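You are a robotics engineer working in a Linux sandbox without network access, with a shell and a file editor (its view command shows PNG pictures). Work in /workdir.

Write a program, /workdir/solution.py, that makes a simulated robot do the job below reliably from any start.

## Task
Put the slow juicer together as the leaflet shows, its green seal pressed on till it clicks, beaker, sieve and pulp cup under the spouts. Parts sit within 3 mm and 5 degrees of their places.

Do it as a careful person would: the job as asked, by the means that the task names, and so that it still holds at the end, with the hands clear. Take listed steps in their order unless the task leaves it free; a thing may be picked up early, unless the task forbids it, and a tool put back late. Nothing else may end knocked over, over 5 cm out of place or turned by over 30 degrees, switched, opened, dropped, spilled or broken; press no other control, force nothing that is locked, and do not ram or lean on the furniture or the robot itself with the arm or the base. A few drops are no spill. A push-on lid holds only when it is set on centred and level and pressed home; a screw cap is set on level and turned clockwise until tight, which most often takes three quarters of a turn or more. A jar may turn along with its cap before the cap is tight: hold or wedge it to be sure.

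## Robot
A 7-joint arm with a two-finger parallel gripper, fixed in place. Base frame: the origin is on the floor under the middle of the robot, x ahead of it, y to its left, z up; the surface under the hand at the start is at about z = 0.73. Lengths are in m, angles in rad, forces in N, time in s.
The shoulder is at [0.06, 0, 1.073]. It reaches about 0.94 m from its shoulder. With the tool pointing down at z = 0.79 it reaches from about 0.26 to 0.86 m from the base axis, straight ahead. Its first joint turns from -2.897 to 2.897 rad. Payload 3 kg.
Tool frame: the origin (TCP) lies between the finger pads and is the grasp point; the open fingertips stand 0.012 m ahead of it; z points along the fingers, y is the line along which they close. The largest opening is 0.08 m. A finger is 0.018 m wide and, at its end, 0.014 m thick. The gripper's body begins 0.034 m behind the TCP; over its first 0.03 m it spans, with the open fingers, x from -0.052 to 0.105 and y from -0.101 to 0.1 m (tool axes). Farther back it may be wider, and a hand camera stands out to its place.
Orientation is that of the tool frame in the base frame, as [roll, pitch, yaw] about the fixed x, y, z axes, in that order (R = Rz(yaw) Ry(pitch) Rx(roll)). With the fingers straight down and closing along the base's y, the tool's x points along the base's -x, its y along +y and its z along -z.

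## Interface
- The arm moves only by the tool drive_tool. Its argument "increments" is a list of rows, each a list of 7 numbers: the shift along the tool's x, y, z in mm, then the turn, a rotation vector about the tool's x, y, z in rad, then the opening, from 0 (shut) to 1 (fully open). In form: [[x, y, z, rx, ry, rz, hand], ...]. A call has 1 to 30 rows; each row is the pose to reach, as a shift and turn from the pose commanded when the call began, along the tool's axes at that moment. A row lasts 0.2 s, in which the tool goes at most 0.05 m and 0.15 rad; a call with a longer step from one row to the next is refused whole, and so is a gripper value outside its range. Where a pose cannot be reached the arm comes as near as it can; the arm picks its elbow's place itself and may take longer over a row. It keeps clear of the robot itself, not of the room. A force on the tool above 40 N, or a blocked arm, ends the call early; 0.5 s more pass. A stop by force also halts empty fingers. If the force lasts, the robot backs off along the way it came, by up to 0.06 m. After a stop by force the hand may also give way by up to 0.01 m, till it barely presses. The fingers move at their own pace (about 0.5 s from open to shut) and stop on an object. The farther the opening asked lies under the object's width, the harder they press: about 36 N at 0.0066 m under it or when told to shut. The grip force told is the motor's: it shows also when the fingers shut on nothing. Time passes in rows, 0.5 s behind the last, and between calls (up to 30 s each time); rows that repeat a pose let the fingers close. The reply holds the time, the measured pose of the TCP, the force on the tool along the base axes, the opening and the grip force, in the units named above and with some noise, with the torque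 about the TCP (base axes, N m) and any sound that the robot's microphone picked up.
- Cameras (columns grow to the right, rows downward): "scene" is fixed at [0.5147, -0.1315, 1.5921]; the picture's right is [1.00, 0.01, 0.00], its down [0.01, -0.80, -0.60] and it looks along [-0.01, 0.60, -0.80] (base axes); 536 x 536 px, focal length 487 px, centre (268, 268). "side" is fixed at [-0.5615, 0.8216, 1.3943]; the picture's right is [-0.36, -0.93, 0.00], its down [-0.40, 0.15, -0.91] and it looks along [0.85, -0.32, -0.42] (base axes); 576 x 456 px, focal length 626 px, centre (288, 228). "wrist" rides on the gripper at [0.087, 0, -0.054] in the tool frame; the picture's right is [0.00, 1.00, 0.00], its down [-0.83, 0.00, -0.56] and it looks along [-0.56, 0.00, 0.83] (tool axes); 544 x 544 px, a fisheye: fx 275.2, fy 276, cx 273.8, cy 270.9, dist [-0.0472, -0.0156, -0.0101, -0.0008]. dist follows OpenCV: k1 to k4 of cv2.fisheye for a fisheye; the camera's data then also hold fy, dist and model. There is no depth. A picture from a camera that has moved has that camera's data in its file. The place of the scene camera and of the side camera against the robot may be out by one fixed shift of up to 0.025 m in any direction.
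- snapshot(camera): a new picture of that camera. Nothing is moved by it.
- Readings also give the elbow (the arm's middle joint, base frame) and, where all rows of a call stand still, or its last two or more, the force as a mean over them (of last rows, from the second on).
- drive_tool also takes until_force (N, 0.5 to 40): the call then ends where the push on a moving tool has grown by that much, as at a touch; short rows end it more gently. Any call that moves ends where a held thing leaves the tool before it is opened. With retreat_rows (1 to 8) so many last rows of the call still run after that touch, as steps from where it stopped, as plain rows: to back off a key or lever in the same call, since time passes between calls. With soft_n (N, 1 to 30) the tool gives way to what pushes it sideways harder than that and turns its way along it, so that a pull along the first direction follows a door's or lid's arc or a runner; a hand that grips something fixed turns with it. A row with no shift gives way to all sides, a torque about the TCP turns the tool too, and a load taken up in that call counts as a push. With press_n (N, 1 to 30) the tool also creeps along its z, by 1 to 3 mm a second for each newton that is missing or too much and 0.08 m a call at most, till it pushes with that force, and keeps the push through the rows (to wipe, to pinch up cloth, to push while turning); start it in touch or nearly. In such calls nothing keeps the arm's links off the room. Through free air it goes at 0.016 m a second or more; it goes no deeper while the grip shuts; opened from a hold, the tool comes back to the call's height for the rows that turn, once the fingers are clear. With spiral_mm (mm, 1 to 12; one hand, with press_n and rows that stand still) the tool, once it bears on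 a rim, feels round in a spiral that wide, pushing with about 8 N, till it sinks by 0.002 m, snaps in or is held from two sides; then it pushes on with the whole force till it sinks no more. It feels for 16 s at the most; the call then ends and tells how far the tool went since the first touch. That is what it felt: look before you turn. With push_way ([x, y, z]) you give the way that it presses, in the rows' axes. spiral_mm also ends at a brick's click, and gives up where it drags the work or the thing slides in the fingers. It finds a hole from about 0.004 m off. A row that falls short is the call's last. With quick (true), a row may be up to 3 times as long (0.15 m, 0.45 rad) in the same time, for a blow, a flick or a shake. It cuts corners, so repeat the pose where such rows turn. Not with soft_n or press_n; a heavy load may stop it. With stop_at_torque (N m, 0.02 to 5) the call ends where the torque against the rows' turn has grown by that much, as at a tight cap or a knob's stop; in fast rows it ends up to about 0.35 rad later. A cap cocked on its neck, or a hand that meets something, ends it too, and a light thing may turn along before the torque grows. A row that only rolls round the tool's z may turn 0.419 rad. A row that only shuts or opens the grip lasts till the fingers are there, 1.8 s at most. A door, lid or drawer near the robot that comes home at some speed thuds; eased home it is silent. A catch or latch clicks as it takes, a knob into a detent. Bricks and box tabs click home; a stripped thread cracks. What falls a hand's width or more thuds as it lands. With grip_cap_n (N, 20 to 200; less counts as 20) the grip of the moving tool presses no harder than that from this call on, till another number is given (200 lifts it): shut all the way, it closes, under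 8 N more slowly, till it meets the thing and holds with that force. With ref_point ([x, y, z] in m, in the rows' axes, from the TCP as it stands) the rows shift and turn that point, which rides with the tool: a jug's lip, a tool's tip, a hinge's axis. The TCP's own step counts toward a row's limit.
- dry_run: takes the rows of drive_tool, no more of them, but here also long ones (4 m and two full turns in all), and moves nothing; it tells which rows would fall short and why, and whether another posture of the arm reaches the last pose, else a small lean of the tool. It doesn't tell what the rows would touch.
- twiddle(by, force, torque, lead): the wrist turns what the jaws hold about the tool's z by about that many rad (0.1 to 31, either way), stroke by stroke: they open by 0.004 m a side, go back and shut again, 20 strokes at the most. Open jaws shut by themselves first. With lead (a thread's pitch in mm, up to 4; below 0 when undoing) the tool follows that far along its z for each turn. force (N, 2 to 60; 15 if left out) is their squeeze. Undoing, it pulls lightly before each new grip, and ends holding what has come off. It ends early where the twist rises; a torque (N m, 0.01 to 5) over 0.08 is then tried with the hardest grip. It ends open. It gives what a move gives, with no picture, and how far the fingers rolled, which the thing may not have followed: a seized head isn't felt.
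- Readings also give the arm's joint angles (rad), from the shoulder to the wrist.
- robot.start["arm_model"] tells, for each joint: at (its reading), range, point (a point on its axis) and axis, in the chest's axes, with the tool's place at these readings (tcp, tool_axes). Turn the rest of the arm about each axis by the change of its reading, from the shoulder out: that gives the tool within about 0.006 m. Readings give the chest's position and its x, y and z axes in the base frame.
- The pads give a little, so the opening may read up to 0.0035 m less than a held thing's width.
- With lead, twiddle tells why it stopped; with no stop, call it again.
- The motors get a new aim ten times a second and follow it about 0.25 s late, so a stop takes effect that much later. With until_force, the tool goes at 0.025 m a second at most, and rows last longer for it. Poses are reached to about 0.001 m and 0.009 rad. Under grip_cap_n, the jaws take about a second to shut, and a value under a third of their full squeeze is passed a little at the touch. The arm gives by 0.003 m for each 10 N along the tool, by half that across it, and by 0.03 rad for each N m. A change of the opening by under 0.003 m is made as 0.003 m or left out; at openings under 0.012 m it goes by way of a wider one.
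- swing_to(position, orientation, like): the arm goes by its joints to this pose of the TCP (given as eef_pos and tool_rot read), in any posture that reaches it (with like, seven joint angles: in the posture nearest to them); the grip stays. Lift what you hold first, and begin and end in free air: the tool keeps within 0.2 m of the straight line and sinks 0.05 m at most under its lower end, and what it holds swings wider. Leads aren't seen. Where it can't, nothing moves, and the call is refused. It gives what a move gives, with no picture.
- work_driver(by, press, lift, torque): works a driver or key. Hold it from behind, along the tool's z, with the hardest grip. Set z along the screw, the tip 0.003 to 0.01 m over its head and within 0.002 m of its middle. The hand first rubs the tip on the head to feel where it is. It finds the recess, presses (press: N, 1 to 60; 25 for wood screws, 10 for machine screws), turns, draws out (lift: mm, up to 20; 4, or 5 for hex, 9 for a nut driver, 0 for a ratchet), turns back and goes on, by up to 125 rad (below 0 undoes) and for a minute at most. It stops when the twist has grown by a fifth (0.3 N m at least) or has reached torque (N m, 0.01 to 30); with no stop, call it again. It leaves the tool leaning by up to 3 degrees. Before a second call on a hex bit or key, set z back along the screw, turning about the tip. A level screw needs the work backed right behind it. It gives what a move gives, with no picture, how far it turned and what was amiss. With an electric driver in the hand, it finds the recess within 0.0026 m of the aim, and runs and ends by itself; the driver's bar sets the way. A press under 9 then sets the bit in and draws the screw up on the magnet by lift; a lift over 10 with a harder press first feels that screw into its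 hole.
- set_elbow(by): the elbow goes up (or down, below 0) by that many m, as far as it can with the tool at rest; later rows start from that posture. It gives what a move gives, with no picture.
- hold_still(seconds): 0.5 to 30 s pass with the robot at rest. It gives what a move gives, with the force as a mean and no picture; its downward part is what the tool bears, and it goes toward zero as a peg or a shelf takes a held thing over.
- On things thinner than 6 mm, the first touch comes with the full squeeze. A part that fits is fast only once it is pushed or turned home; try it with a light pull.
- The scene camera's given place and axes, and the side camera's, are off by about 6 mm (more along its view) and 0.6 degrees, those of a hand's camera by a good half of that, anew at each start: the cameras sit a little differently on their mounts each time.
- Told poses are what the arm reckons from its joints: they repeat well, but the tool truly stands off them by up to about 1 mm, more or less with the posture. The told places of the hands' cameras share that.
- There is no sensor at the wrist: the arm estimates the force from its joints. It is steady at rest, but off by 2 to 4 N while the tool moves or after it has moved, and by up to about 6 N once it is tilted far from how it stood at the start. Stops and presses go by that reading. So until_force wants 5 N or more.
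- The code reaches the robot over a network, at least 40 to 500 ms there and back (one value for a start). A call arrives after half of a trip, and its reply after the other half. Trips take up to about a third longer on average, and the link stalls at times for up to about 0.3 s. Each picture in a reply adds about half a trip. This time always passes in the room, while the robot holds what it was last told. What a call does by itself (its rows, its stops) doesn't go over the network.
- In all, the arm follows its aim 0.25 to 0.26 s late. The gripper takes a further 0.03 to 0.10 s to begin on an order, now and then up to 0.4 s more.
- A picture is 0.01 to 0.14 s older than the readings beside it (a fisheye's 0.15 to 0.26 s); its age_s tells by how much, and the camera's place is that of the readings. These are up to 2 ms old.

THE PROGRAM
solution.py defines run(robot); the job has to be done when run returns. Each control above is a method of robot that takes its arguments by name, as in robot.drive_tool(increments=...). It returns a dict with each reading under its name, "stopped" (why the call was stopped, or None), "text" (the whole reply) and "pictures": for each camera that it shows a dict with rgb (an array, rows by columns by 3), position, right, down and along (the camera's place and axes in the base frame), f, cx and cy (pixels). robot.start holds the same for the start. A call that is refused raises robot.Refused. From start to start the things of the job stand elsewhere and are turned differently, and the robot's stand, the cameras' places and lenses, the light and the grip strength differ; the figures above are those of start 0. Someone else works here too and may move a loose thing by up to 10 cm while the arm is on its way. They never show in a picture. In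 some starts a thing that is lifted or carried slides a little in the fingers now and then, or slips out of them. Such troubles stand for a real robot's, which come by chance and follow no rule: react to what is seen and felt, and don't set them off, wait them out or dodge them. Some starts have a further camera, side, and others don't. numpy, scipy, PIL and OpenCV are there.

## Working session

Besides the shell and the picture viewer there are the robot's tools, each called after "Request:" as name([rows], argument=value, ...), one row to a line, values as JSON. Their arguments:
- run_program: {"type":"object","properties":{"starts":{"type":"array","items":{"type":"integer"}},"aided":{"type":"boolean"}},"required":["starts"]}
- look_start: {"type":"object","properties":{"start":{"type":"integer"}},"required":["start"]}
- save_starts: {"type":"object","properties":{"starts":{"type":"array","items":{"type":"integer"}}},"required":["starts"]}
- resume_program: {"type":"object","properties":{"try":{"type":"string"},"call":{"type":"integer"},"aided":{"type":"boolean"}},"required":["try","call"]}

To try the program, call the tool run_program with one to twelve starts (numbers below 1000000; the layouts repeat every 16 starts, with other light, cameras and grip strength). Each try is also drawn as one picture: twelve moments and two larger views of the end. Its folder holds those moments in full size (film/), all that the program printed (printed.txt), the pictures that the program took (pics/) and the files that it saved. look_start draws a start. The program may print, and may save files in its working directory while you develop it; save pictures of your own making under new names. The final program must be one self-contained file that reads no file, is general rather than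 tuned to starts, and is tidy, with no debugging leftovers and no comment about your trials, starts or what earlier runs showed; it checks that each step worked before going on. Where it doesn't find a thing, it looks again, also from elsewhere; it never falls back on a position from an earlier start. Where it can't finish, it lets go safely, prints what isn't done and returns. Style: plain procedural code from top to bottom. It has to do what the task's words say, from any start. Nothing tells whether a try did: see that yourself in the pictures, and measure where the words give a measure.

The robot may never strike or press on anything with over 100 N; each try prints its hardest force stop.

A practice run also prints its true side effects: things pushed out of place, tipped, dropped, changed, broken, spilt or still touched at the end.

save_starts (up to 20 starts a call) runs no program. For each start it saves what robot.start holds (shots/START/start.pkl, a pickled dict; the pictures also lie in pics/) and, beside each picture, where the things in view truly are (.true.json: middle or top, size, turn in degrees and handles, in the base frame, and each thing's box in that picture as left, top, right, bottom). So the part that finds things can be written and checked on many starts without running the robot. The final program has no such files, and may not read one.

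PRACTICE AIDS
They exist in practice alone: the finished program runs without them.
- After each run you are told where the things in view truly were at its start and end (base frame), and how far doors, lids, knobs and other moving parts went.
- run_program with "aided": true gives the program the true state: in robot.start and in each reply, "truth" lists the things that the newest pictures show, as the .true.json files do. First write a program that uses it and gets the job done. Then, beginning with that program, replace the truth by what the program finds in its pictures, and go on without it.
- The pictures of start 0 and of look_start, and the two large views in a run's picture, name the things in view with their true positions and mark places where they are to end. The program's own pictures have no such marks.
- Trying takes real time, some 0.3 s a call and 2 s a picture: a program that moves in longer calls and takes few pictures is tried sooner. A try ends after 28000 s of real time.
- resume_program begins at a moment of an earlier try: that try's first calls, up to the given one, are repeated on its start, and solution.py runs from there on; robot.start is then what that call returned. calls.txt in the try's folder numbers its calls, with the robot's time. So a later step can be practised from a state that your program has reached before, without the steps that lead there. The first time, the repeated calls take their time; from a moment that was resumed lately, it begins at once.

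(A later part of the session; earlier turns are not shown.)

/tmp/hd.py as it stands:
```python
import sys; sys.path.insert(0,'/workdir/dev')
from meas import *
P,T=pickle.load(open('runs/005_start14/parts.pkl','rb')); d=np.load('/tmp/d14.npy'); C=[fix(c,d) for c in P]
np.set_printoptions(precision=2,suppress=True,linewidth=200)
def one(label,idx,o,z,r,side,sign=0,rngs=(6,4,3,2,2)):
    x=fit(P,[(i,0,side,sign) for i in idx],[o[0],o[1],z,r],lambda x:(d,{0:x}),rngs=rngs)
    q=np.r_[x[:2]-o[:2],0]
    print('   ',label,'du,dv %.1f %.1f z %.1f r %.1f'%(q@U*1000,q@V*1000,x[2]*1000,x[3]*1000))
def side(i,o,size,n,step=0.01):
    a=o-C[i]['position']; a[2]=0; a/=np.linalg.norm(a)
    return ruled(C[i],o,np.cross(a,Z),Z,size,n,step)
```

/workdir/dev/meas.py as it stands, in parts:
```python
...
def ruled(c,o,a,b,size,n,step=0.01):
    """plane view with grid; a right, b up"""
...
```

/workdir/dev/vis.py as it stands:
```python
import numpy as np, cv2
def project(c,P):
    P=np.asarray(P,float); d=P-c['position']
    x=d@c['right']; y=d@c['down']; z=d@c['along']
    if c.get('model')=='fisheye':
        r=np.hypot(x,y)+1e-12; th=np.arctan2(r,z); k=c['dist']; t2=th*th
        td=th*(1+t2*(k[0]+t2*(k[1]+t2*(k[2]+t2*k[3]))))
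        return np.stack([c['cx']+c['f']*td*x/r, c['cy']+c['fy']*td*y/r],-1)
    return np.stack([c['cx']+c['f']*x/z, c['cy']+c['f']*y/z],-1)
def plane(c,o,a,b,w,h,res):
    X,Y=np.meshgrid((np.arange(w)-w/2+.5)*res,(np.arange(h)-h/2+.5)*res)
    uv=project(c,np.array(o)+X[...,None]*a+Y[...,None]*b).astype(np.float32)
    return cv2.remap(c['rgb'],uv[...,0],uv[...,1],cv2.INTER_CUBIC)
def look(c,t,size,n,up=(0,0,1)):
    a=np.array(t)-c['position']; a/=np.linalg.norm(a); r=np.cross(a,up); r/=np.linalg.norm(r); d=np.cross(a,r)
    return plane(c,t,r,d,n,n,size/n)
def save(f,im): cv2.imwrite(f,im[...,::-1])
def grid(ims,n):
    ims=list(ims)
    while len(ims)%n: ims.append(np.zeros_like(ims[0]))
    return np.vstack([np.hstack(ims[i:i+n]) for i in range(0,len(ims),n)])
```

View /tmp/a.png

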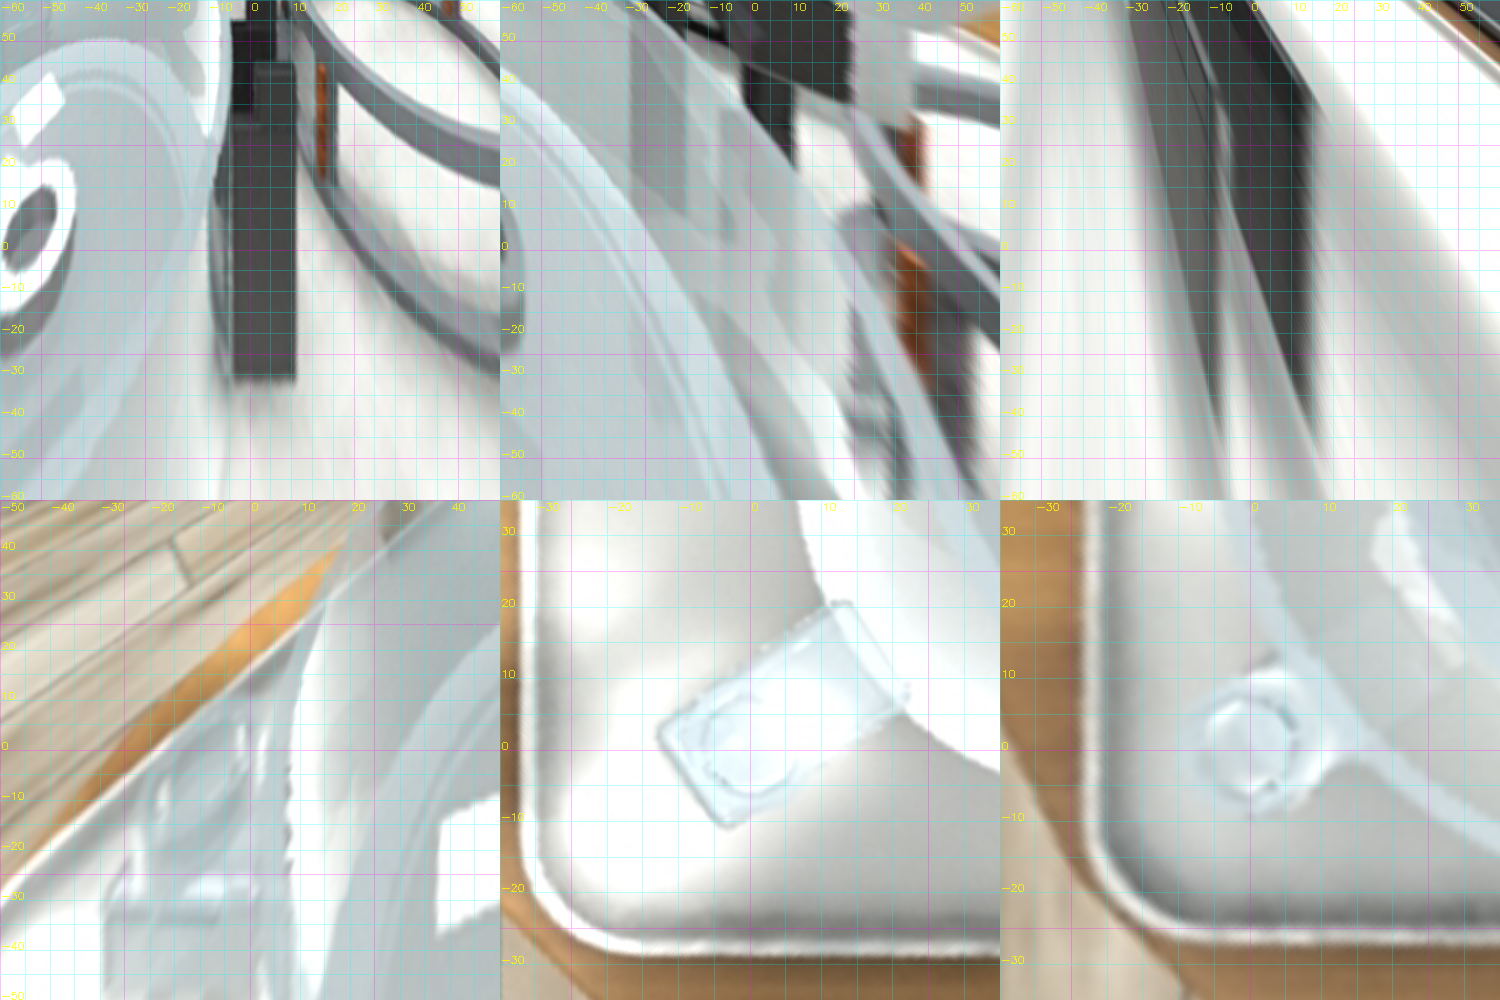

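```bash
cd /workdir; cat > /tmp/m5.py <<'EOF'
exec(open('/tmp/hd.py').read())
def o(n): return np.array(T[n]['centre'])*[1,1,0]
def I(n): return [i for i,c in enumerate(P) if c['name']==n]
n='wiper frame'; i=[17,18,19,20,21,23]
one('frame out far',i,o(n),.79,.0505,'far',0,(4,3,2,2)); one('frame in near',i,o(n),.79,.046,'near',0,(4,3,2,2)); one('frame in low far',i,o(n),.781,.046,'far',-1,(4,3,2,2));one('frame bottom in far',i,o(n),.734,.046,'far',-1,(4,3,2,2))
n='juicer strainer'; i=I(n)
one('strainer out far',i,o(n),.795,.052,'far'); one('strainer in near',i,o(n),.795,.039,'near');one('strainer in low far',i,o(n),.791,.039,'far',-1); one('strainer bottom in far',i,o(n),.734,.029,'far',-1)
n='froth sieve'; i=I(n)
one('sieve out far',i,o(n),.76,.037,'far'); one('sieve low near',i,o(n),.752,.037,'near'); one('sieve in near',i,o(n),.76,.028,'near'); one('sieve in far',i,o(n),.754,.028,'far')
n='juice beaker'; i=I(n)
one('beaker out',i,o(n),.816,.036,'all');one('beaker in',i,o(n),.816,.0335,'all',0,(2,2,2))
n='green seal'; i=I(n)
one('seal out far',i,o(n),.739,.0165,'far',0,(4,3,2,2)); one('seal low near',i,o(n),.73,.0165,'near',0,(4,3,2,2)); one('seal in near',i,o(n),.739,.0115,'near',0,(4,3,2,2))
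n='spout stopper'; i=I(n)
one('stopper far',i,o(n),.756,.009,'far',0,(4,3,2,2))
n='auger'; i=I(n)
one('auger top far',i,o(n),.809,.009,'far',0,(4,3,2,2))
n='chute lid'; i=I(n); l=o(n)-V*.0055
one('lid out',i,l,.742,.06,'all'); one('chute',i,l-V*.02,.829,.02,'all',0,(12,8,6,4,3,2))
save('/tmp/a.png',grid([side(47,o('froth sieve')+Z*.75,.1,500,.005),side(54,o('fruit pusher')+Z*.77,.1,500,.005),side(67,o('auger')+Z*.77,.1,500,.005),
 side(29,o('juicer strainer')+Z*.77,.12,500,.005),side(74,l+Z*.78,.14,500,.005),side(15,o('spout stopper')+Z*.745,.05,500,.005),
 ruled(C[73],l+Z*.746,U,V,.16,500),ruled(C[21],o('wiper frame')+Z*.79,U,V,.14,500),side(60,o('pulp cup')+Z*.77,.12,500,.005)],3))
EOF
python3 /tmp/m5.py | grep -v med
```

```text
    frame out far du,dv 0.7 0.6 z 789.2 r 50.3
    frame in near du,dv 0.5 0.6 z 787.7 r 45.7
    frame in low far du,dv 0.7 0.7 z 779.2 r 46.0
    frame bottom in far du,dv 0.5 0.8 z 734.3 r 46.2
    strainer out far du,dv 1.4 0.3 z 794.6 r 51.9
    strainer in near du,dv 1.3 0.2 z 793.7 r 39.4
    strainer in low far du,dv 1.4 0.3 z 790.6 r 39.5
    strainer bottom in far du,dv 1.5 0.4 z 734.0 r 30.6
    sieve out far du,dv 0.6 0.1 z 759.4 r 36.8
    sieve low near du,dv 0.5 0.1 z 759.3 r 36.9
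    sieve in near du,dv 0.5 0.1 z 756.5 r 27.8
    sieve in far du,dv 0.6 0.1 z 756.3 r 27.8
    beaker out du,dv 0.1 0.6 z 815.6 r 35.8
    beaker in du,dv 0.0 -0.7 z 817.0 r 34.0
    seal out far du,dv 0.8 -0.5 z 738.7 r 16.9
    seal low near du,dv 0.8 -0.7 z 729.0 r 16.1
    seal in near du,dv 1.0 -0.6 z 738.3 r 11.5
    stopper far du,dv 0.9 0.5 z 754.2 r 8.7
    auger top far du,dv 0.3 -0.0 z 807.6 r 9.8
    lid out du,dv 0.7 0.1 z 739.0 r 60.7
    chute du,dv -1.2 5.0 z 828.6 r 19.3
```

View /tmp/a.png

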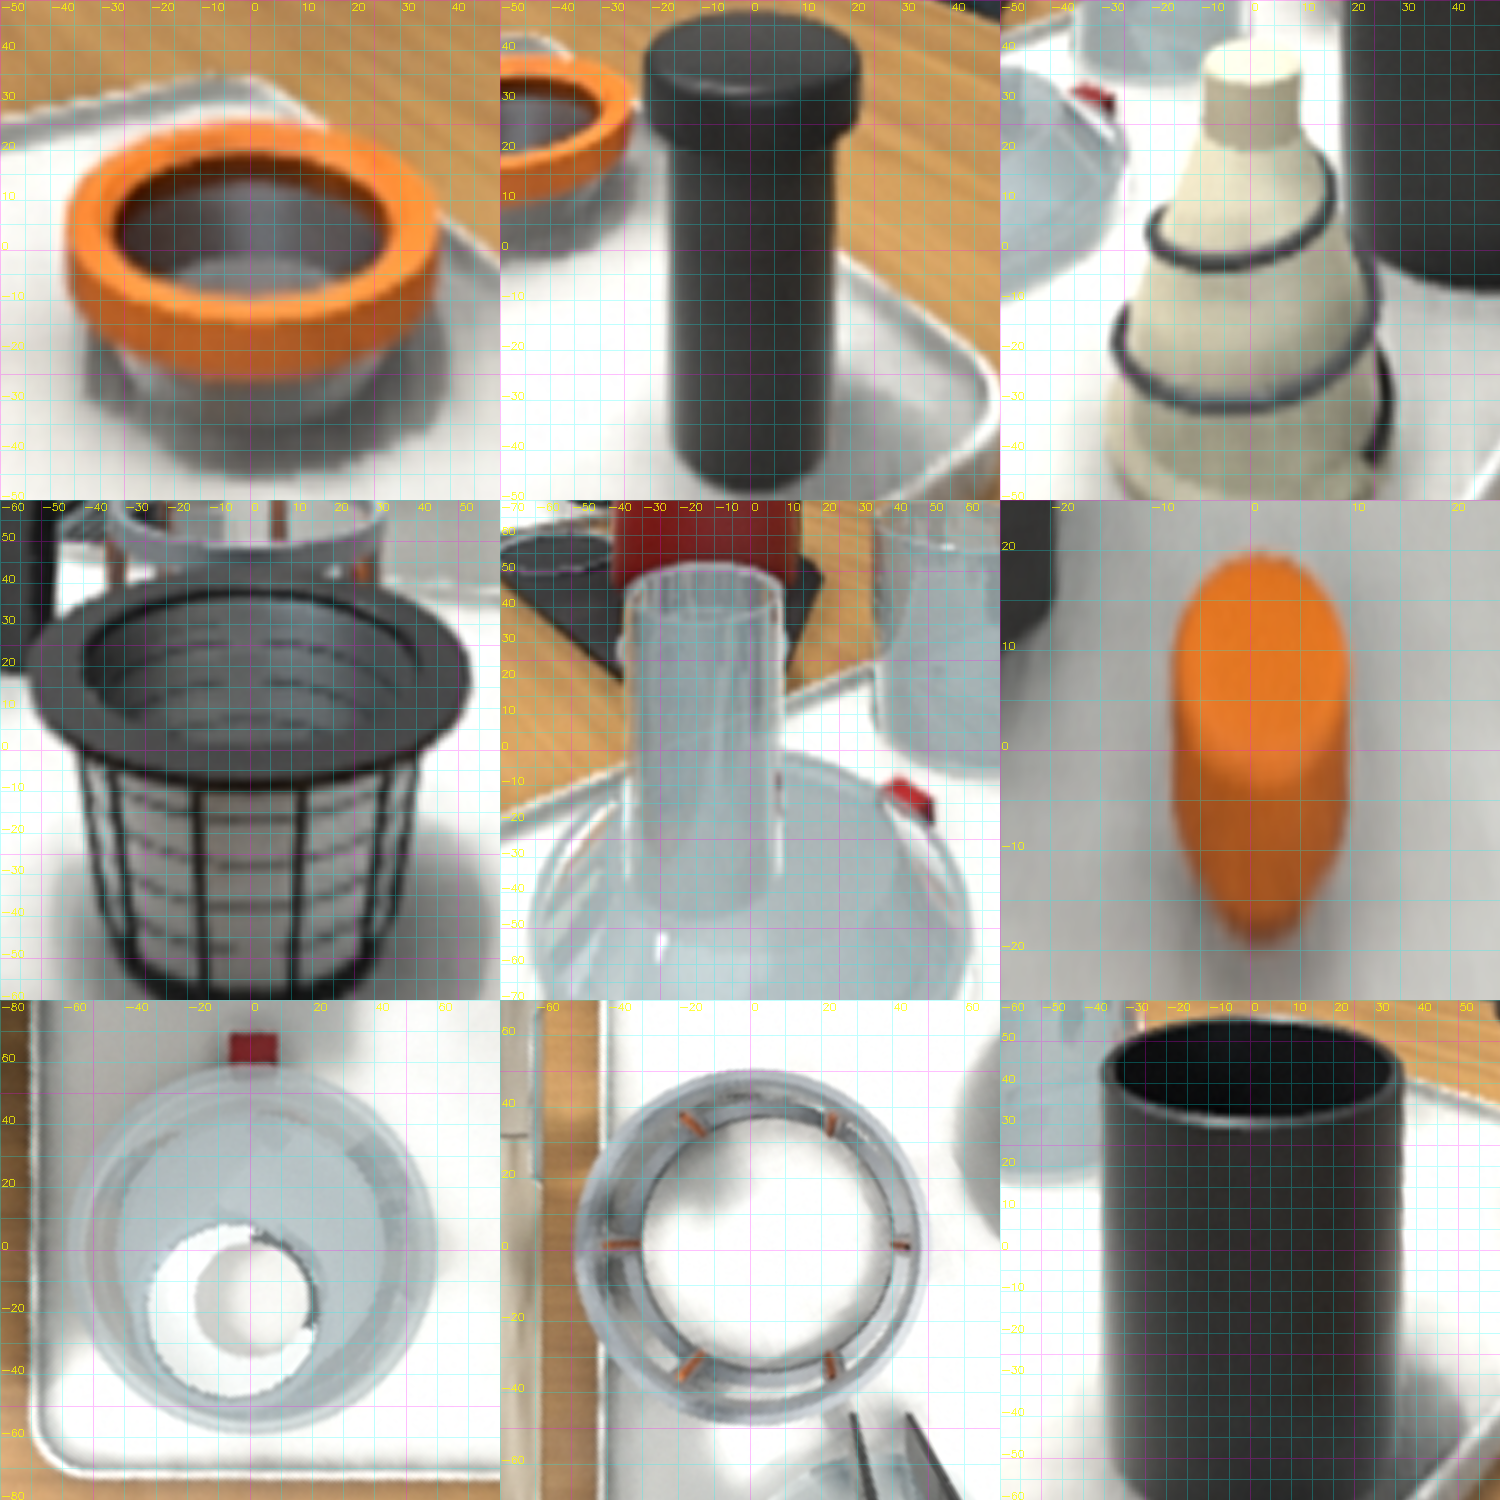

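```bash
cd /workdir; python3 -c "
import json,pickle,glob,numpy as np
for i in range(16):
    T={}
    for f in glob.glob(f'shots/{i}/pics/*.true.json'):
        for t in json.load(open(f))['things']: T[t['name']]=t
    print(i,' '.join('%s %d'%(n.split()[-1],1000*np.hypot(t['centre'][0]-.06,t['centre'][1])) for n,t in sorted(T.items()) if 'tray' not in n and 'leaf' not in n), 'az seal %.0f'%np.degrees(np.arctan2(T['green seal']['centre'][1],T['green seal']['centre'][0]-.06)))
"
cat > /tmp/m6.py <<'EOF'
exec(open('/tmp/hd.py').read())
ims=[]
for s,cam in [(0,'scene'),(6,'scene'),(13,'scene'),(0,'side'),(13,'side'),(1,'scene')]:
    D=pickle.load(open(f'shots/{s}/start.pkl','rb')); c=D['pictures'][cam]; p=np.array(D['eef_pos'])
    a=np.array([1.,0,0]) if cam=='scene' else np.array([0,-1.,0])
    ims.append(ruled(c,p+Z*.06,a,Z,.26,500))
save('/tmp/a.png',grid(ims,3))
EOF
python3 /tmp/m6.py
```

```text
0 auger 562 lid 500 sieve 735 pusher 748 seal 811 beaker 602 bowl 535 motor 562 strainer 648 cup 638 stopper 387 frame 666 az seal 52
1 auger 629 lid 568 sieve 792 pusher 816 seal 792 beaker 666 bowl 555 motor 615 strainer 684 cup 707 stopper 573 frame 689 az seal 67
2 auger 484 lid 432 sieve 645 pusher 678 seal 805 beaker 537 bowl 523 motor 513 strainer 619 cup 583 stopper 356 frame 650 az seal 70
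3 auger 660 lid 568 sieve 795 pusher 816 seal 831 beaker 666 bowl 555 motor 615 strainer 684 cup 732 stopper 573 frame 689 az seal 55
4 auger 597 lid 545 sieve 756 pusher 792 seal 869 beaker 649 bowl 577 motor 611 strainer 695 cup 662 stopper 469 frame 711 az seal 64
5 auger 488 lid 434 sieve 646 pusher 693 seal 748 beaker 538 bowl 523 motor 513 strainer 619 cup 569 stopper 508 frame 650 az seal 65
6 auger 494 lid 456 sieve 663 pusher 704 seal 725 beaker 555 bowl 493 motor 511 strainer 600 cup 624 stopper 490 frame 623 az seal 59
7 auger 629 lid 568 sieve 775 pusher 816 seal 872 beaker 666 bowl 555 motor 615 strainer 684 cup 707 stopper 418 frame 689 az seal 55
8 auger 629 lid 568 sieve 775 pusher 816 seal 798 beaker 666 bowl 555 motor 615 strainer 684 cup 701 stopper 423 frame 689 az seal 66
9 auger 661 lid 583 sieve 775 pusher 830 seal 717 beaker 666 bowl 473 motor 583 strainer 619 cup 723 stopper 399 frame 608 az seal 59
10 auger 594 lid 524 sieve 728 pusher 773 seal 740 beaker 620 bowl 510 motor 565 strainer 634 cup 663 stopper 524 frame 644 az seal 70
11 auger 639 lid 592 sieve 804 pusher 798 seal 876 beaker 697 bowl 622 motor 662 strainer 743 cup 727 stopper 633 frame 755 az seal 56
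12 auger 627 lid 553 sieve 751 pusher 797 seal 809 beaker 642 bowl 489 motor 572 strainer 625 cup 692 stopper 516 frame 624 az seal 49
13 auger 521 lid 456 sieve 667 pusher 670 seal 771 beaker 555 bowl 493 motor 511 strainer 600 cup 593 stopper 366 frame 623 az seal 68
14 auger 523 lid 443 sieve 639 pusher 705 seal 736 beaker 530 bowl 424 motor 465 strainer 538 cup 590 stopper 327 frame 554 az seal 60
15 auger 603 lid 510 sieve 691 pusher 762 seal 658 beaker 584 bowl 378 motor 487 strainer 519 cup 656 stopper 413 frame 513 az seal 55
```

View /tmp/a.png

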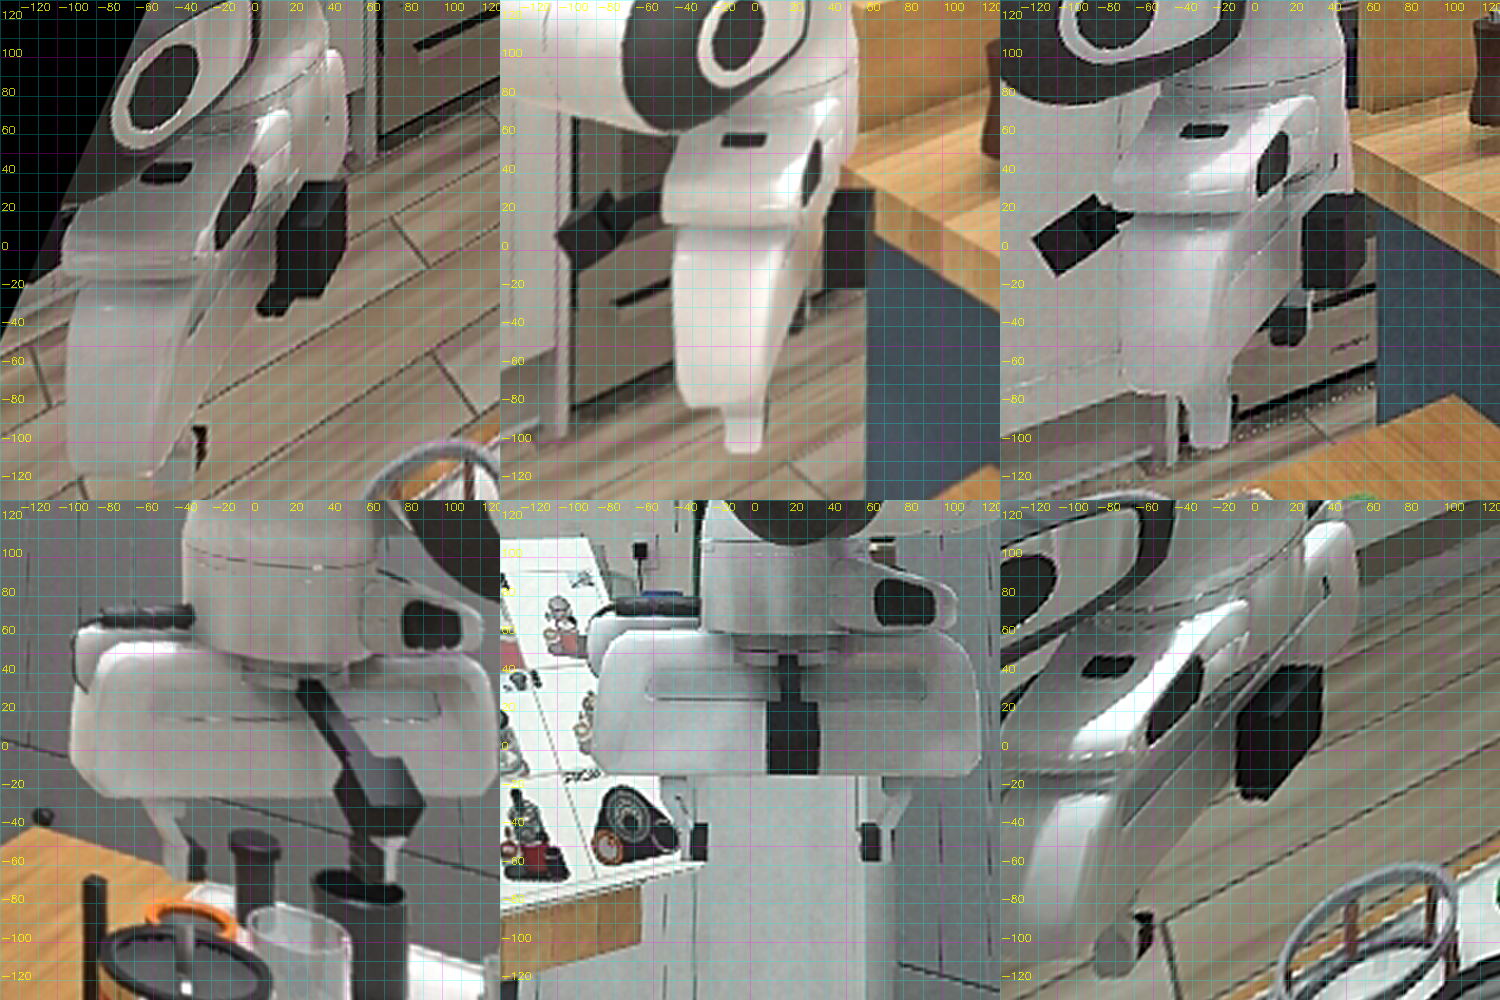

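```bash
cd /workdir; for i in $(seq 0 15); do echo $i $(cat shots/$i/pics/000_scene.json | cut -c1-150); done
cat > dev/base.py <<'EOF'
import numpy as np, cv2, pickle, time
from scipy.spatial.transform import Rotation as Rot
DOWN = np.diag([-1.0, 1.0, -1.0])
CAM_P = np.array([0.087, 0.0, -0.054])
CAM_R = np.array([[0, -0.8269, -0.5624], [1, 0, 0], [0, -0.5624, 0.8269]])
U=np.array([1,-1,0])/2**.5; V=np.array([1,1,0])/2**.5; Z=np.array([0,0,1.])
S = {}
np.set_printoptions(precision=4,suppress=True,linewidth=200)
def rz(a): return Rot.from_rotvec([0, 0, a]).as_matrix()
def yawR(deg,lean=0): return rz(np.radians(deg)) @ Rot.from_rotvec([0,-np.radians(lean),0]).as_matrix() @ DOWN
def pose(r): return np.array(r["eef_pos"], float), Rot.from_euler("xyz", r["tool_rot"]).as_matrix()
def note(r):
    S['p'], S['R'] = pose(r); S['last']=r; return r
def init(robot,g=None):
    S['robot']=robot; note(robot.start); S['g'] = robot.start['grip_width']/0.08 if g is None else g; S['g']=min(1,S['g']); S['pics']=[]
def rows_to(way, step=0.045, turn=0.14):
    rows = []; p, R = S['p'], S['R']
    for q, Q in way:
        w = Rot.from_matrix(R.T @ Q).as_rotvec()
        n = int(max(1, np.ceil(np.linalg.norm(q - p) / step), np.ceil(np.linalg.norm(w) / turn)))
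        for k in range(1, n + 1):
            rows.append((p + (q - p) * k / n, R @ Rot.from_rotvec(w * k / n).as_matrix()))
        p, R = q, Q
    return rows
def go(way, g=None, step=0.04, turn=0.13, settle=1, **kw):
    robot=S['robot']
    if g is not None: S['g'] = g
    rows = rows_to([(np.array(q, float), Q) for q, Q in way], step, turn)
    rows += [rows[-1]] * settle
    while rows:
        part, rows = rows[:28], rows[28:]
        inc = [[*(S['R'].T @ (q - S['p']) * 1000), *Rot.from_matrix(S['R'].T @ Q).as_rotvec(), S['g']] for q, Q in part]
        r = note(robot.drive_tool(increments=[[float(v) for v in x] for x in inc], **kw))
        extra=[k for k in r if k not in ('stopped', 'text', 'time', 'eef_pos', 'tool_rot', 'contact_force', 'torque', 'grip_width', 'grip_force', 'joint angles', 'elbow', "joints allow a turn about the tool's z of", 'chest position', 'chest axes', 'truth', 'pictures')]
        if extra: print('   [',r['time'],{k:r[k] for k in extra},']')
        if r['stopped'] or 'out of reach' in r['text']:
            print('   STOP',r['time'],r['stopped'],r['eef_pos'],r['contact_force']); break
    return r
def exact(p,R,**kw):
    p=np.array(p,float)
    for k in range(3):
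        r=go([(p,R)],**kw)
        e=np.linalg.norm(S['p']-p); a=Rot.from_matrix(R.T@S['R']).magnitude()
        if r['stopped'] or (e<0.0003 and a<0.003): break
    return r
def grip(w,n=4,**kw):
    S['g']=w/0.08
    return note(S['robot'].drive_tool(increments=[[0,0,0,0,0,0,float(S['g'])]]*n,**kw))
def snap(cam='wrist',name=''):
    r=S['robot'].snapshot(camera=cam); c=r['pictures'][cam]; c['tool']=(S['p'],S['R']); c['name']=name; c['truth']=r.get('truth'); c['width']=S['last']['grip_width']; S['pics'].append(c); return c
def dump(): pickle.dump(S['pics'],open('pics.pkl','wb'))
def cam_pose(eye, target, up):
    a = np.array(target, float) - eye; a /= np.linalg.norm(a)
    right = np.cross(a, up); right /= np.linalg.norm(right)
    d = np.cross(a, right)
    R = np.column_stack([right, d, a]) @ CAM_R.T
    u,_,vt=np.linalg.svd(R); R=u@vt
    return eye - R @ CAM_P, R
def cur_yaw():
    az=np.degrees(np.arctan2(S['p'][1],S['p'][0]-.06))
    return (np.degrees(np.arctan2(-S['R'][1,0],-S['R'][0,0]))-az+135)%360-135+az
def travel(p,yaw,h,lean=0,**kw):
    p=np.array(p,float); y0=cur_yaw(); a=np.r_[S['p'][:2],max(h,S['p'][2])]; b=np.r_[p[:2],h]
    way=[(a,S['R']),((a+b)/2,yawR((y0+yaw)/2)),(b,yawR(yaw,lean))]
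    go(way,settle=0,**kw)
    return exact(p,yawR(yaw,lean),**kw)
def st(label=''):
    r=S['last']; print(label,'t',r['time'],'p',r['eef_pos'],'F',r['contact_force'],'w',r['grip_width'],r['grip_force'])
def truth(c,n):
    for t in c['truth']:
        if t['name']==n: return t
EOF
cat > dev/e1.py <<'EOF'
def run(robot):
    init(robot)
    T = {t['name']: t for t in robot.start['truth']}
    m = np.array(T['juicer motor']['centre'])
    c=robot.start['pictures']['scene']
    e=c['position']; a=np.array([c['along'][0],c['along'][1],0]); a/=np.linalg.norm(a)
    p=e+a*0.30-Z*0.2
    print(p)
    y=np.degrees(np.arctan2(a[1],a[0]))
    go([(S['p']+Z*.1,S['R'])])
    for k in (-90,0,90):
        travel(p,y+k,p[2],lean=0); st(); snap('scene','hand')
    R=rz(np.radians(y))@Rot.from_rotvec([0,np.radians(25),0]).as_matrix()@rz(np.radians(-90))@DOWN
    travel(p,y-90,p[2]); exact(p,R); st(); snap('scene','hand')
    R=rz(np.radians(y))@Rot.from_rotvec([0,np.radians(25),0]).as_matrix()@DOWN
    exact(p,R); st(); snap('scene','hand')
    grip(0); snap('scene','hand'); snap('wrist','hand'); grip(.08)
    travel(m+Z*.3,45,1.11)
    c = m*[1,1,0]+U*0.0255+V*(0.4525-.025)+Z*1.033
    a=np.radians(30); n=-V*np.cos(a)+Z*np.sin(a); up=V*np.sin(a)+Z*np.cos(a)
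    for row,col in [(-.02,-.15),(-.02,-.05),(-.02,0.05),(-.095,0.05),(-.095,0.145)]:
        t=c+up*row+U*col
        p,R=cam_pose(t+n*0.16,t,-Z); go([(p,R)])
        p,R=cam_pose(t+n*0.125,t,-Z); go([(p,R)],until_force=6); st(); snap('wrist','leaf')
        p,R=cam_pose(t+n*0.16,t,-Z); go([(p,R)])
    dump()
EOF
cat dev/base.py dev/e1.py > solution.py
```

```text
0 {"position": [0.5147, -0.1315, 1.5921], "right": [1.0, 0.0093, 0.0], "down": [0.0074, -0.7989, -0.6015], "along": [-0.0056, 0.6015, -0.7989], "f": 487
1 {"position": [0.9375, -0.3574, 1.7865], "right": [0.9229, 0.385, 0.0], "down": [0.2877, -0.6896, -0.6646], "along": [-0.2559, 0.6134, -0.7472], "f": 7
2 {"position": [0.6304, -0.1004, 1.6387], "right": [0.9571, 0.2898, 0.0], "down": [0.2423, -0.8001, -0.5487], "along": [-0.159, 0.5252, -0.836], "f": 48
3 {"position": [0.8887, -0.002, 1.6348], "right": [0.8439, 0.5364, 0.0], "down": [0.4582, -0.7208, -0.5201], "along": [-0.279, 0.4389, -0.8541], "f": 49
4 {"position": [0.0008, 0.6322, 1.64], "right": [-0.324, -0.9461, 0.0], "down": [-0.7867, 0.2694, -0.5555], "along": [0.5255, -0.1799, -0.8315], "f": 47
5 {"position": [-0.0089, 0.7171, 1.6425], "right": [-0.5094, -0.8605, 0.0], "down": [-0.729, 0.4315, -0.5313], "along": [0.4572, -0.2707, -0.8472], "f":
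6 {"position": [0.4688, -0.2587, 1.5269], "right": [1.0, -0.0048, 0.0], "down": [-0.0035, -0.7309, -0.6825], "along": [0.0033, 0.6825, -0.7309], "f": 49
7 {"position": [0.8501, -0.4652, 1.842], "right": [0.9529, 0.3034, 0.0], "down": [0.2234, -0.7014, -0.6769], "along": [-0.2054, 0.645, -0.7361], "f": 72
8 {"position": [0.5863, -0.1675, 1.6188], "right": [0.9999, 0.0112, 0.0], "down": [0.0091, -0.8123, -0.5832], "along": [-0.0065, 0.5831, -0.8124], "f":
9 {"position": [0.1805, 0.62, 1.6395], "right": [-0.533, -0.8461, 0.0], "down": [-0.7181, 0.4523, -0.5289], "along": [0.4475, -0.2819, -0.8487], "f": 48
10 {"position": [0.793, -0.6016, 1.6144], "right": [0.9739, 0.2272, 0.0], "down": [0.1388, -0.5951, -0.7916], "along": [-0.1798, 0.7709, -0.6111], "f": 7
11 {"position": [0.0539, 0.7543, 1.7105], "right": [-0.5024, -0.8647, 0.0], "down": [-0.7277, 0.4228, -0.54], "along": [0.4669, -0.2713, -0.8417], "f": 4
12 {"position": [0.6372, -0.1502, 1.6488], "right": [0.9999, 0.0129, 0.0], "down": [0.0109, -0.8473, -0.531], "along": [-0.0068, 0.531, -0.8474], "f": 47
13 {"position": [0.6997, -0.3333, 1.3976], "right": [0.9615, 0.2748, 0.0], "down": [0.1676, -0.5864, -0.7925], "along": [-0.2178, 0.762, -0.6099], "f": 5
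14 {"position": [-0.0592, 0.6557, 1.5743], "right": [-0.5041, -0.8637, 0.0], "down": [-0.6727, 0.3926, -0.6272], "along": [0.5417, -0.3161, -0.7789], "f"
15 {"position": [0.0081, 0.3209, 1.6593], "right": [-0.1612, -0.9869, 0.0], "down": [-0.8349, 0.1364, -0.5332], "along": [0.5262, -0.086, -0.846], "f": 4
```

Request:
run_program(starts=[13], aided=true)

```text
start 13: the program ran to its end; ended at 78 s after 56 calls; force stops 0; side effects: none; picture: runs/006_start13/film.png
truly, at the start (base frame, m): juicer motor middle [0.427, 0.357, 0.812], turned -45.0 degrees; juicer bowl middle [0.147, 0.486, 0.774], turned -45.0 degrees; wiper frame middle [0.207, 0.606, 0.762], turned -45.0 degrees; juicer strainer middle [0.322, 0.54, 0.765], turned -45.0 degrees; auger middle [0.581, 0.021, 0.771], turned -45.0 degrees; chute lid middle [0.5, 0.123, 0.781], turned -45.0 degrees; fruit pusher middle [0.713, 0.153, 0.773], turned -172.0 degrees; spout stopper middle [0.181, 0.346, 0.745], turned 173.0 degrees; juice beaker middle [0.568, 0.224, 0.775], turned -45.0 degrees; pulp cup middle [0.646, 0.093, 0.775], turned -147.0 degrees; froth sieve middle [0.67, 0.27, 0.747], turned 41.0 degrees; green seal middle [0.346, 0.717, 0.734], turned 33.0 degrees; left draining tray middle [0.224, 0.532, 0.736], turned -45.0 degrees; right draining tray middle [0.603, 0.153, 0.736], turned -45.0 degrees; juicer leaflet middle [0.761, 0.651, 1.033], turned -46.0 degrees
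truly, at the end (base frame, m): juicer motor middle [0.427, 0.357, 0.812], turned -45.0 degrees; juicer bowl middle [0.147, 0.486, 0.774], turned -45.0 degrees; wiper frame middle [0.207, 0.606, 0.762], turned -45.0 degrees; juicer strainer middle [0.322, 0.54, 0.765], turned -45.0 degrees; auger middle [0.581, 0.021, 0.771], turned -45.0 degrees; chute lid middle [0.5, 0.123, 0.781], turned -45.0 degrees; fruit pusher middle [0.713, 0.153, 0.773], turned -172.0 degrees; spout stopper middle [0.181, 0.346, 0.745], turned 173.0 degrees; juice beaker middle [0.568, 0.224, 0.775], turned -45.0 degrees; pulp cup middle [0.646, 0.093, 0.775], turned -147.0 degrees; froth sieve middle [0.67, 0.27, 0.747], turned 41.0 degrees; green seal middle [0.346, 0.717, 0.734], turned 33.0 degrees; juicer leaflet middle [0.761, 0.651, 1.033], turned -46.0 degrees; coffee mill drawer middle [0.599, 0.872, 0.944], slid to -0.0 (shut 0.0, open 0.07)
truly, parts that move: coffee mill drawer slides from 0 (shut) to 70 (open) mm: -0 at the start, -0 to -0 on the way, -0 at the end; coffee mill crank turns from 0 (shut) to 360 (open) degrees: -0 at the start, -0 to -0 on the way, -0 at the end
0.6167, -0.0452, 1.1974] F [1.6, -0.5, -0.3] w 0.08 0.0
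   [ 60.0 {'out of reach, approached as far as the arm can': 'row 10 (row 10: the arm is stretched; short by 0.003 m and 0.0 rad)'} ]
   STOP 60.0 None [0.5888, 0.6791, 1.0863] [2.2, -0.8, -0.3]
   [ 60.9 {'out of reach, approached as far as the arm can': 'row 1 (row 1: the arm is stretched; short by 0.036 m and 0.017 rad)'} ]
   STOP 60.9 None [0.589, 0.6792, 1.0864] [2.6, -2.0, -0.6]
 t 60.9 p [0.589, 0.6792, 1.0864] F [2.6, -2.0, -0.6] w 0.08 0.1
   [ 62.1 {'out of reach, approached as far as the arm can': 'row 1 (row 1: the arm is stretched; short by 0.02 m and 0.017 rad)'} ]
   STOP 62.1 None [0.589, 0.6793, 1.0868] [2.0, 0.4, -0.7]
   [ 63.0 {'out of reach, approached as far as the arm can': 'row 1 (row 1: the arm is stretched; short by 0.022 m and 0.017 rad)'} ]
   STOP 63.0 None [0.5971, 0.675, 1.0856] [0.6, -0.6, 0.3]
   [ 63.9 {'out of reach, approached as far as the arm can': 'row 1 (row 1: the arm is stretched; short by 0.033 m and 0.017 rad)'} ]
   STOP 63.9 None [0.5996, 0.6735, 1.0844] [1.7, -0.3, -0.3]
 t 63.9 p [0.5996, 0.6735, 1.0844] F [1.7, -0.3, -0.3] w 0.08 0.0
   [ 65.3 {'out of reach, approached as far as the arm can': 'row 1 (row 1: the arm is stretched; short by 0.019 m and 0.0 rad)'} ]
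   STOP 65.3 None [0.6078, 0.6691, 1.0841] [1.0, -0.6, -0.9]
   [ 66.5 {'out of reach, approached as far as the arm can': 'row 2 (row 2: the arm is stretched; short by 0.035 m and 0.0 rad)'} ]
   STOP 66.5 None [0.6348, 0.6477, 1.0846] [2.1, -1.5, -0.9]
   [ 67.4 {'out of reach, approached as far as the arm can': 'row 1 (row 1: the arm is stretched; short by 0.033 m and 0.0 rad)'} ]
   STOP 67.4 None [0.638, 0.6456, 1.083] [1.2, 0.5, -1.4]
 t 67.4 p [0.638, 0.6456, 1.083] F [1.2, 0.5, -1.4] w 0.08 0.0
   [ 68.6 {'out of reach, approached as far as the arm can': 'row 1 (row 1: the arm is stretched; short by 0.022 m and 0.0 rad)'} ]
   STOP 68.6 None [0.646, 0.6386, 1.083] [1.9, 0.5, 0.0]
   [ 72.5 {'out of reach, approached as far as the arm can': 'row 1 (row 1: the arm is stretched; short by 0.006 m and 0.0 rad)'} ]
   STOP 72.5 None [0.7411, 0.5634, 1.0049] [1.4, -1.1, 0.2]
 t 72.5 p [0.7411, 0.5634, 1.0049] F [1.4, -1.1, 0.2] w 0.08 0.1
   [ 76.9 {'out of reach, approached as far as the arm can': 'row 1 (row 1: the arm is stretched; short by 0.025 m and 0.0 rad)'} ]
   STOP 76.9 None [0.7963, 0.4851, 1.0135] [2.8, -1.1, -0.5]
 t 76.9 p [0.7963, 0.4851, 1.0135] F [2.8, -1.1, -0.5] w 0.08 0.1
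```

```bash
cd /workdir; cat > /tmp/m6.py <<'EOF'
import sys; sys.path.insert(0,'/workdir/dev')
from meas import *
P=pickle.load(open('runs/006_start13/pics.pkl','rb'))
ims=[]
for c in P[:6]:
    p,R=c['tool']; a=p-c['position']
    ax=R[:,0] if abs(a@R[:,0])<abs(a@R[:,1]) else R[:,1]
    print(a@R)
    ims.append(ruled(c,p-R[:,2]*.04,ax,-R[:,2],.24,500))
save('/tmp/a.png',grid(ims,3))
L=[c for c in P if c['name']=='leaf']
u=U;v=V;z=Z
c0 = np.array([0.761,0.651,1.033]) - 0.01*v
a=np.radians(30); up=v*np.sin(a)+z*np.cos(a)
save('/tmp/b.png',grid([look(L[i],c0+up*r+u*k,.12,500) for i,(r,k) in [(0,(-.02,-.15)),(1,(-.02,-.05)),(2,(-.02,.05)),(3,(-.095,.05)),(4,(-.095,.145)),(4,(-.02,.145))]],3))
EOF
python3 /tmp/m6.py
```

```text
[0.00239104 0.30032452 0.20001051]
[-0.2991529   0.00105032  0.20290599]
[ 0.00076933 -0.30087735  0.19932034]
[-0.00067494  0.35595471  0.05559541]
[-0.35642502  0.00039915  0.05414514]
[-3.56716494e-01 -2.38046215e-04  5.35620795e-02]
```

View /tmp/a.png

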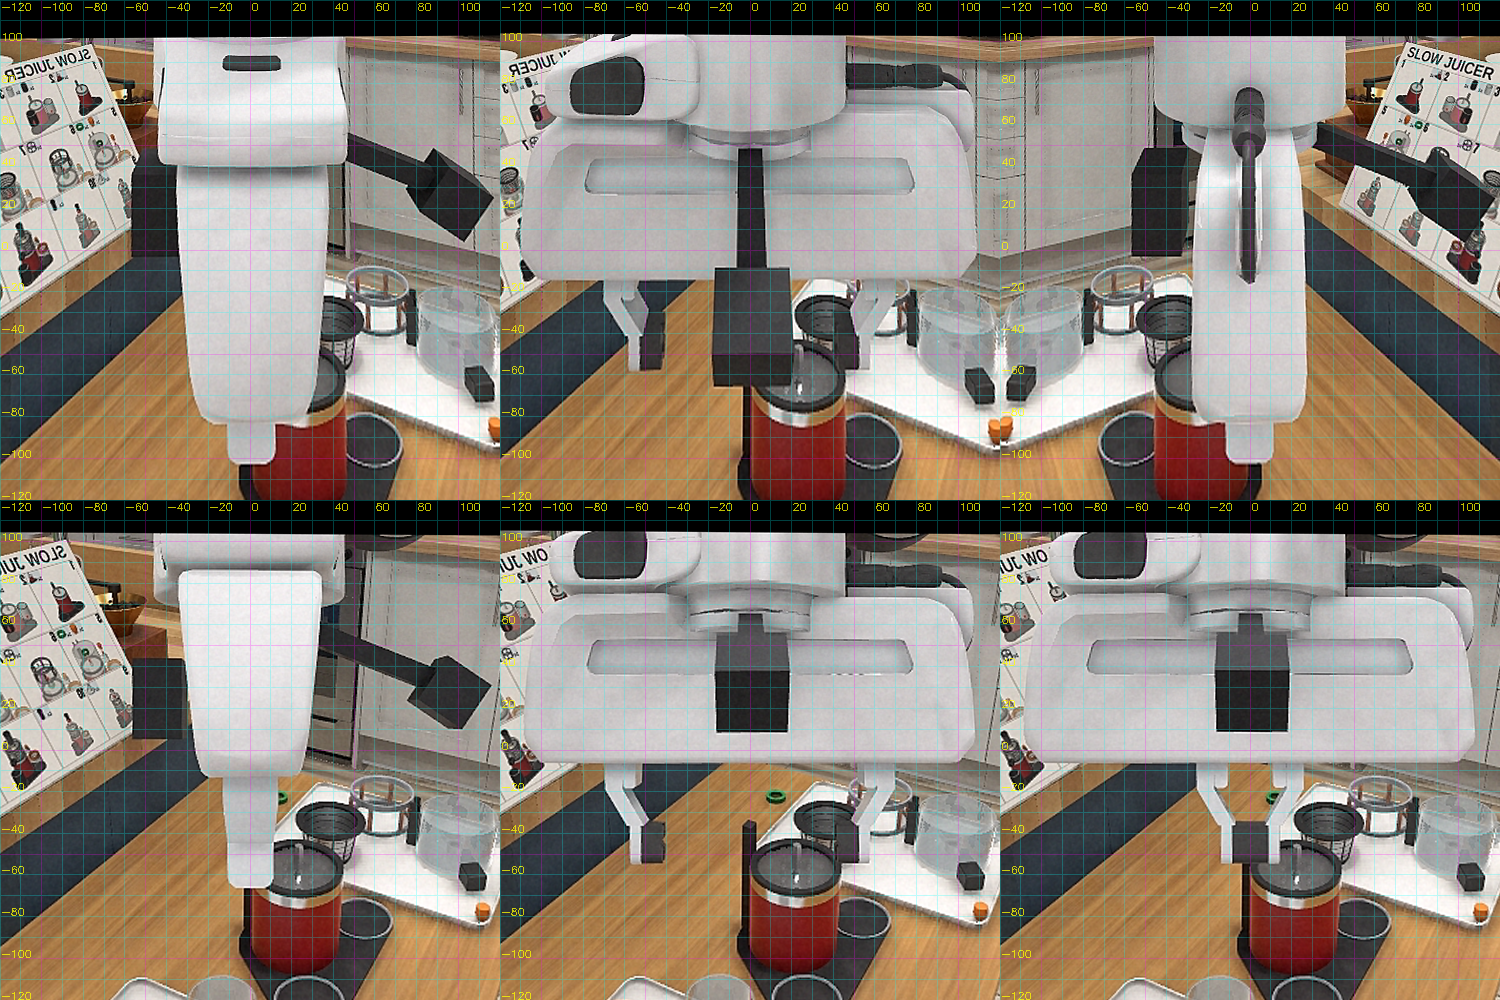

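View /tmp/b.png

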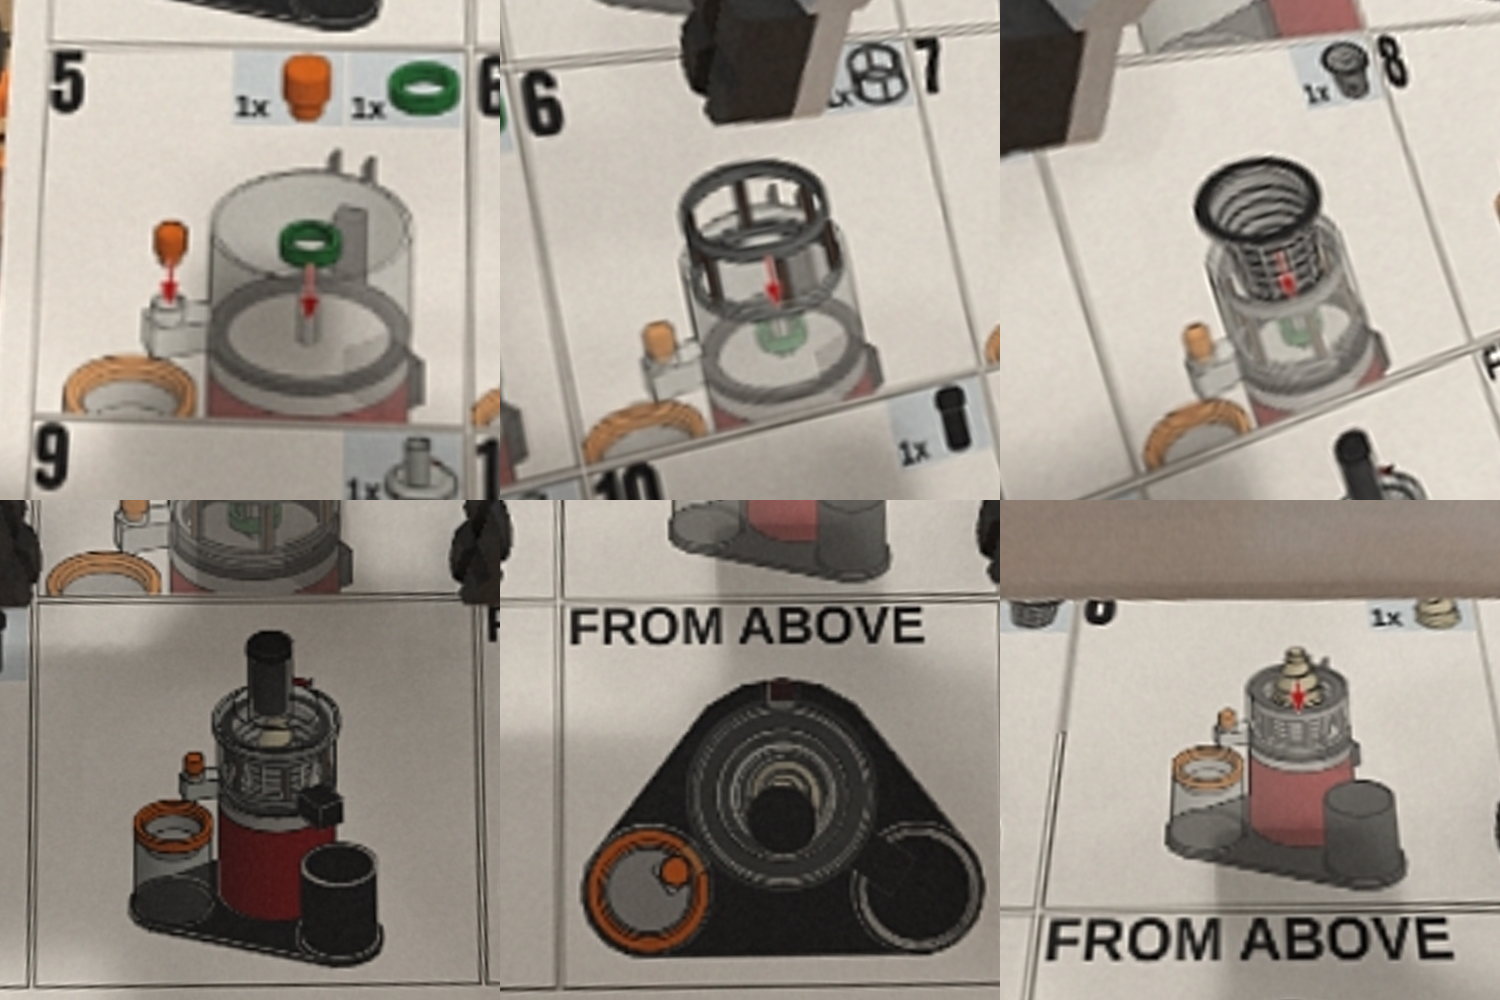

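```bash
cd /workdir; cat >> dev/base.py <<'EOF'
def things(robot):
    T={t['name']:t for t in robot.start['truth']}
    return T
def xy(t): return np.array([*t['centre'][:2],0.])
def lower(z,f=6,step=0.004):
    p=S['p'].copy(); p[2]=z
    r=go([(p,S['R'])],step=step,until_force=f,settle=0); st('lower'); return r
def up(z,**kw):
    p=S['p'].copy(); p[2]=z
    return go([(p,S['R'])],**kw)
def show(c,*names):
    for n in names:
        t=truth(c,n); print('   truth',n,t and (t['centre'],t['yaw'],t['tilt'],t['foot_top_z']))
EOF
cat > dev/e1.py <<'EOF'
def run(robot):
    init(robot); T=things(robot)
    A=xy(T['juicer motor'])+V*.0142
    SL=A-U*.0827-V*.0579; SR=A+U*.0827-V*.0579
    print(A,SL,SR)
    for n,seat,y0,y1,zg,zp in [('juice beaker',SL,10,-10,.812,.816),('pulp cup',SR,45,100,.812,.816),('froth sieve',SL,10,-10,.7585,.831)]:
        o=xy(T[n])
        travel(o+Z*(zg+.06),y0,0.95,g=1); exact(o+Z*zg,yawR(y0),step=.02); st(n); snap(name=n+' pre')
        grip(0); st('gripped'); up(0.9); snap(name=n+' held')
        travel(seat+Z*(zp+.025),y1,1.0); snap(name=n+' over'); lower(zp-.008); grip(.08); up(.93); show(snap(name=n+' done'),n)
    n='juicer bowl'; o=xy(T[n])-V*.004; off=U*.0545
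    travel(o+off+Z*.85,45,0.97,g=.4); snap(name='bowl look'); exact(o+off+Z*.797,yawR(45),step=.02); snap(name='bowl pre')
    grip(0); st('gripped'); up(.9); show(snap(name='bowl held'),n); 
    travel(A+off+Z*(.797+.115+.05),45,1.0); show(snap(name='bowl over'),n); snap('scene','bowl over')
    lower(.797+.11); show(snap(name='bowl down'),n); grip(.025); up(.99); show(snap(name='bowl done'),n)
    dump()
EOF
cat dev/base.py dev/e1.py > solution.py
```

```text
(no output)
```

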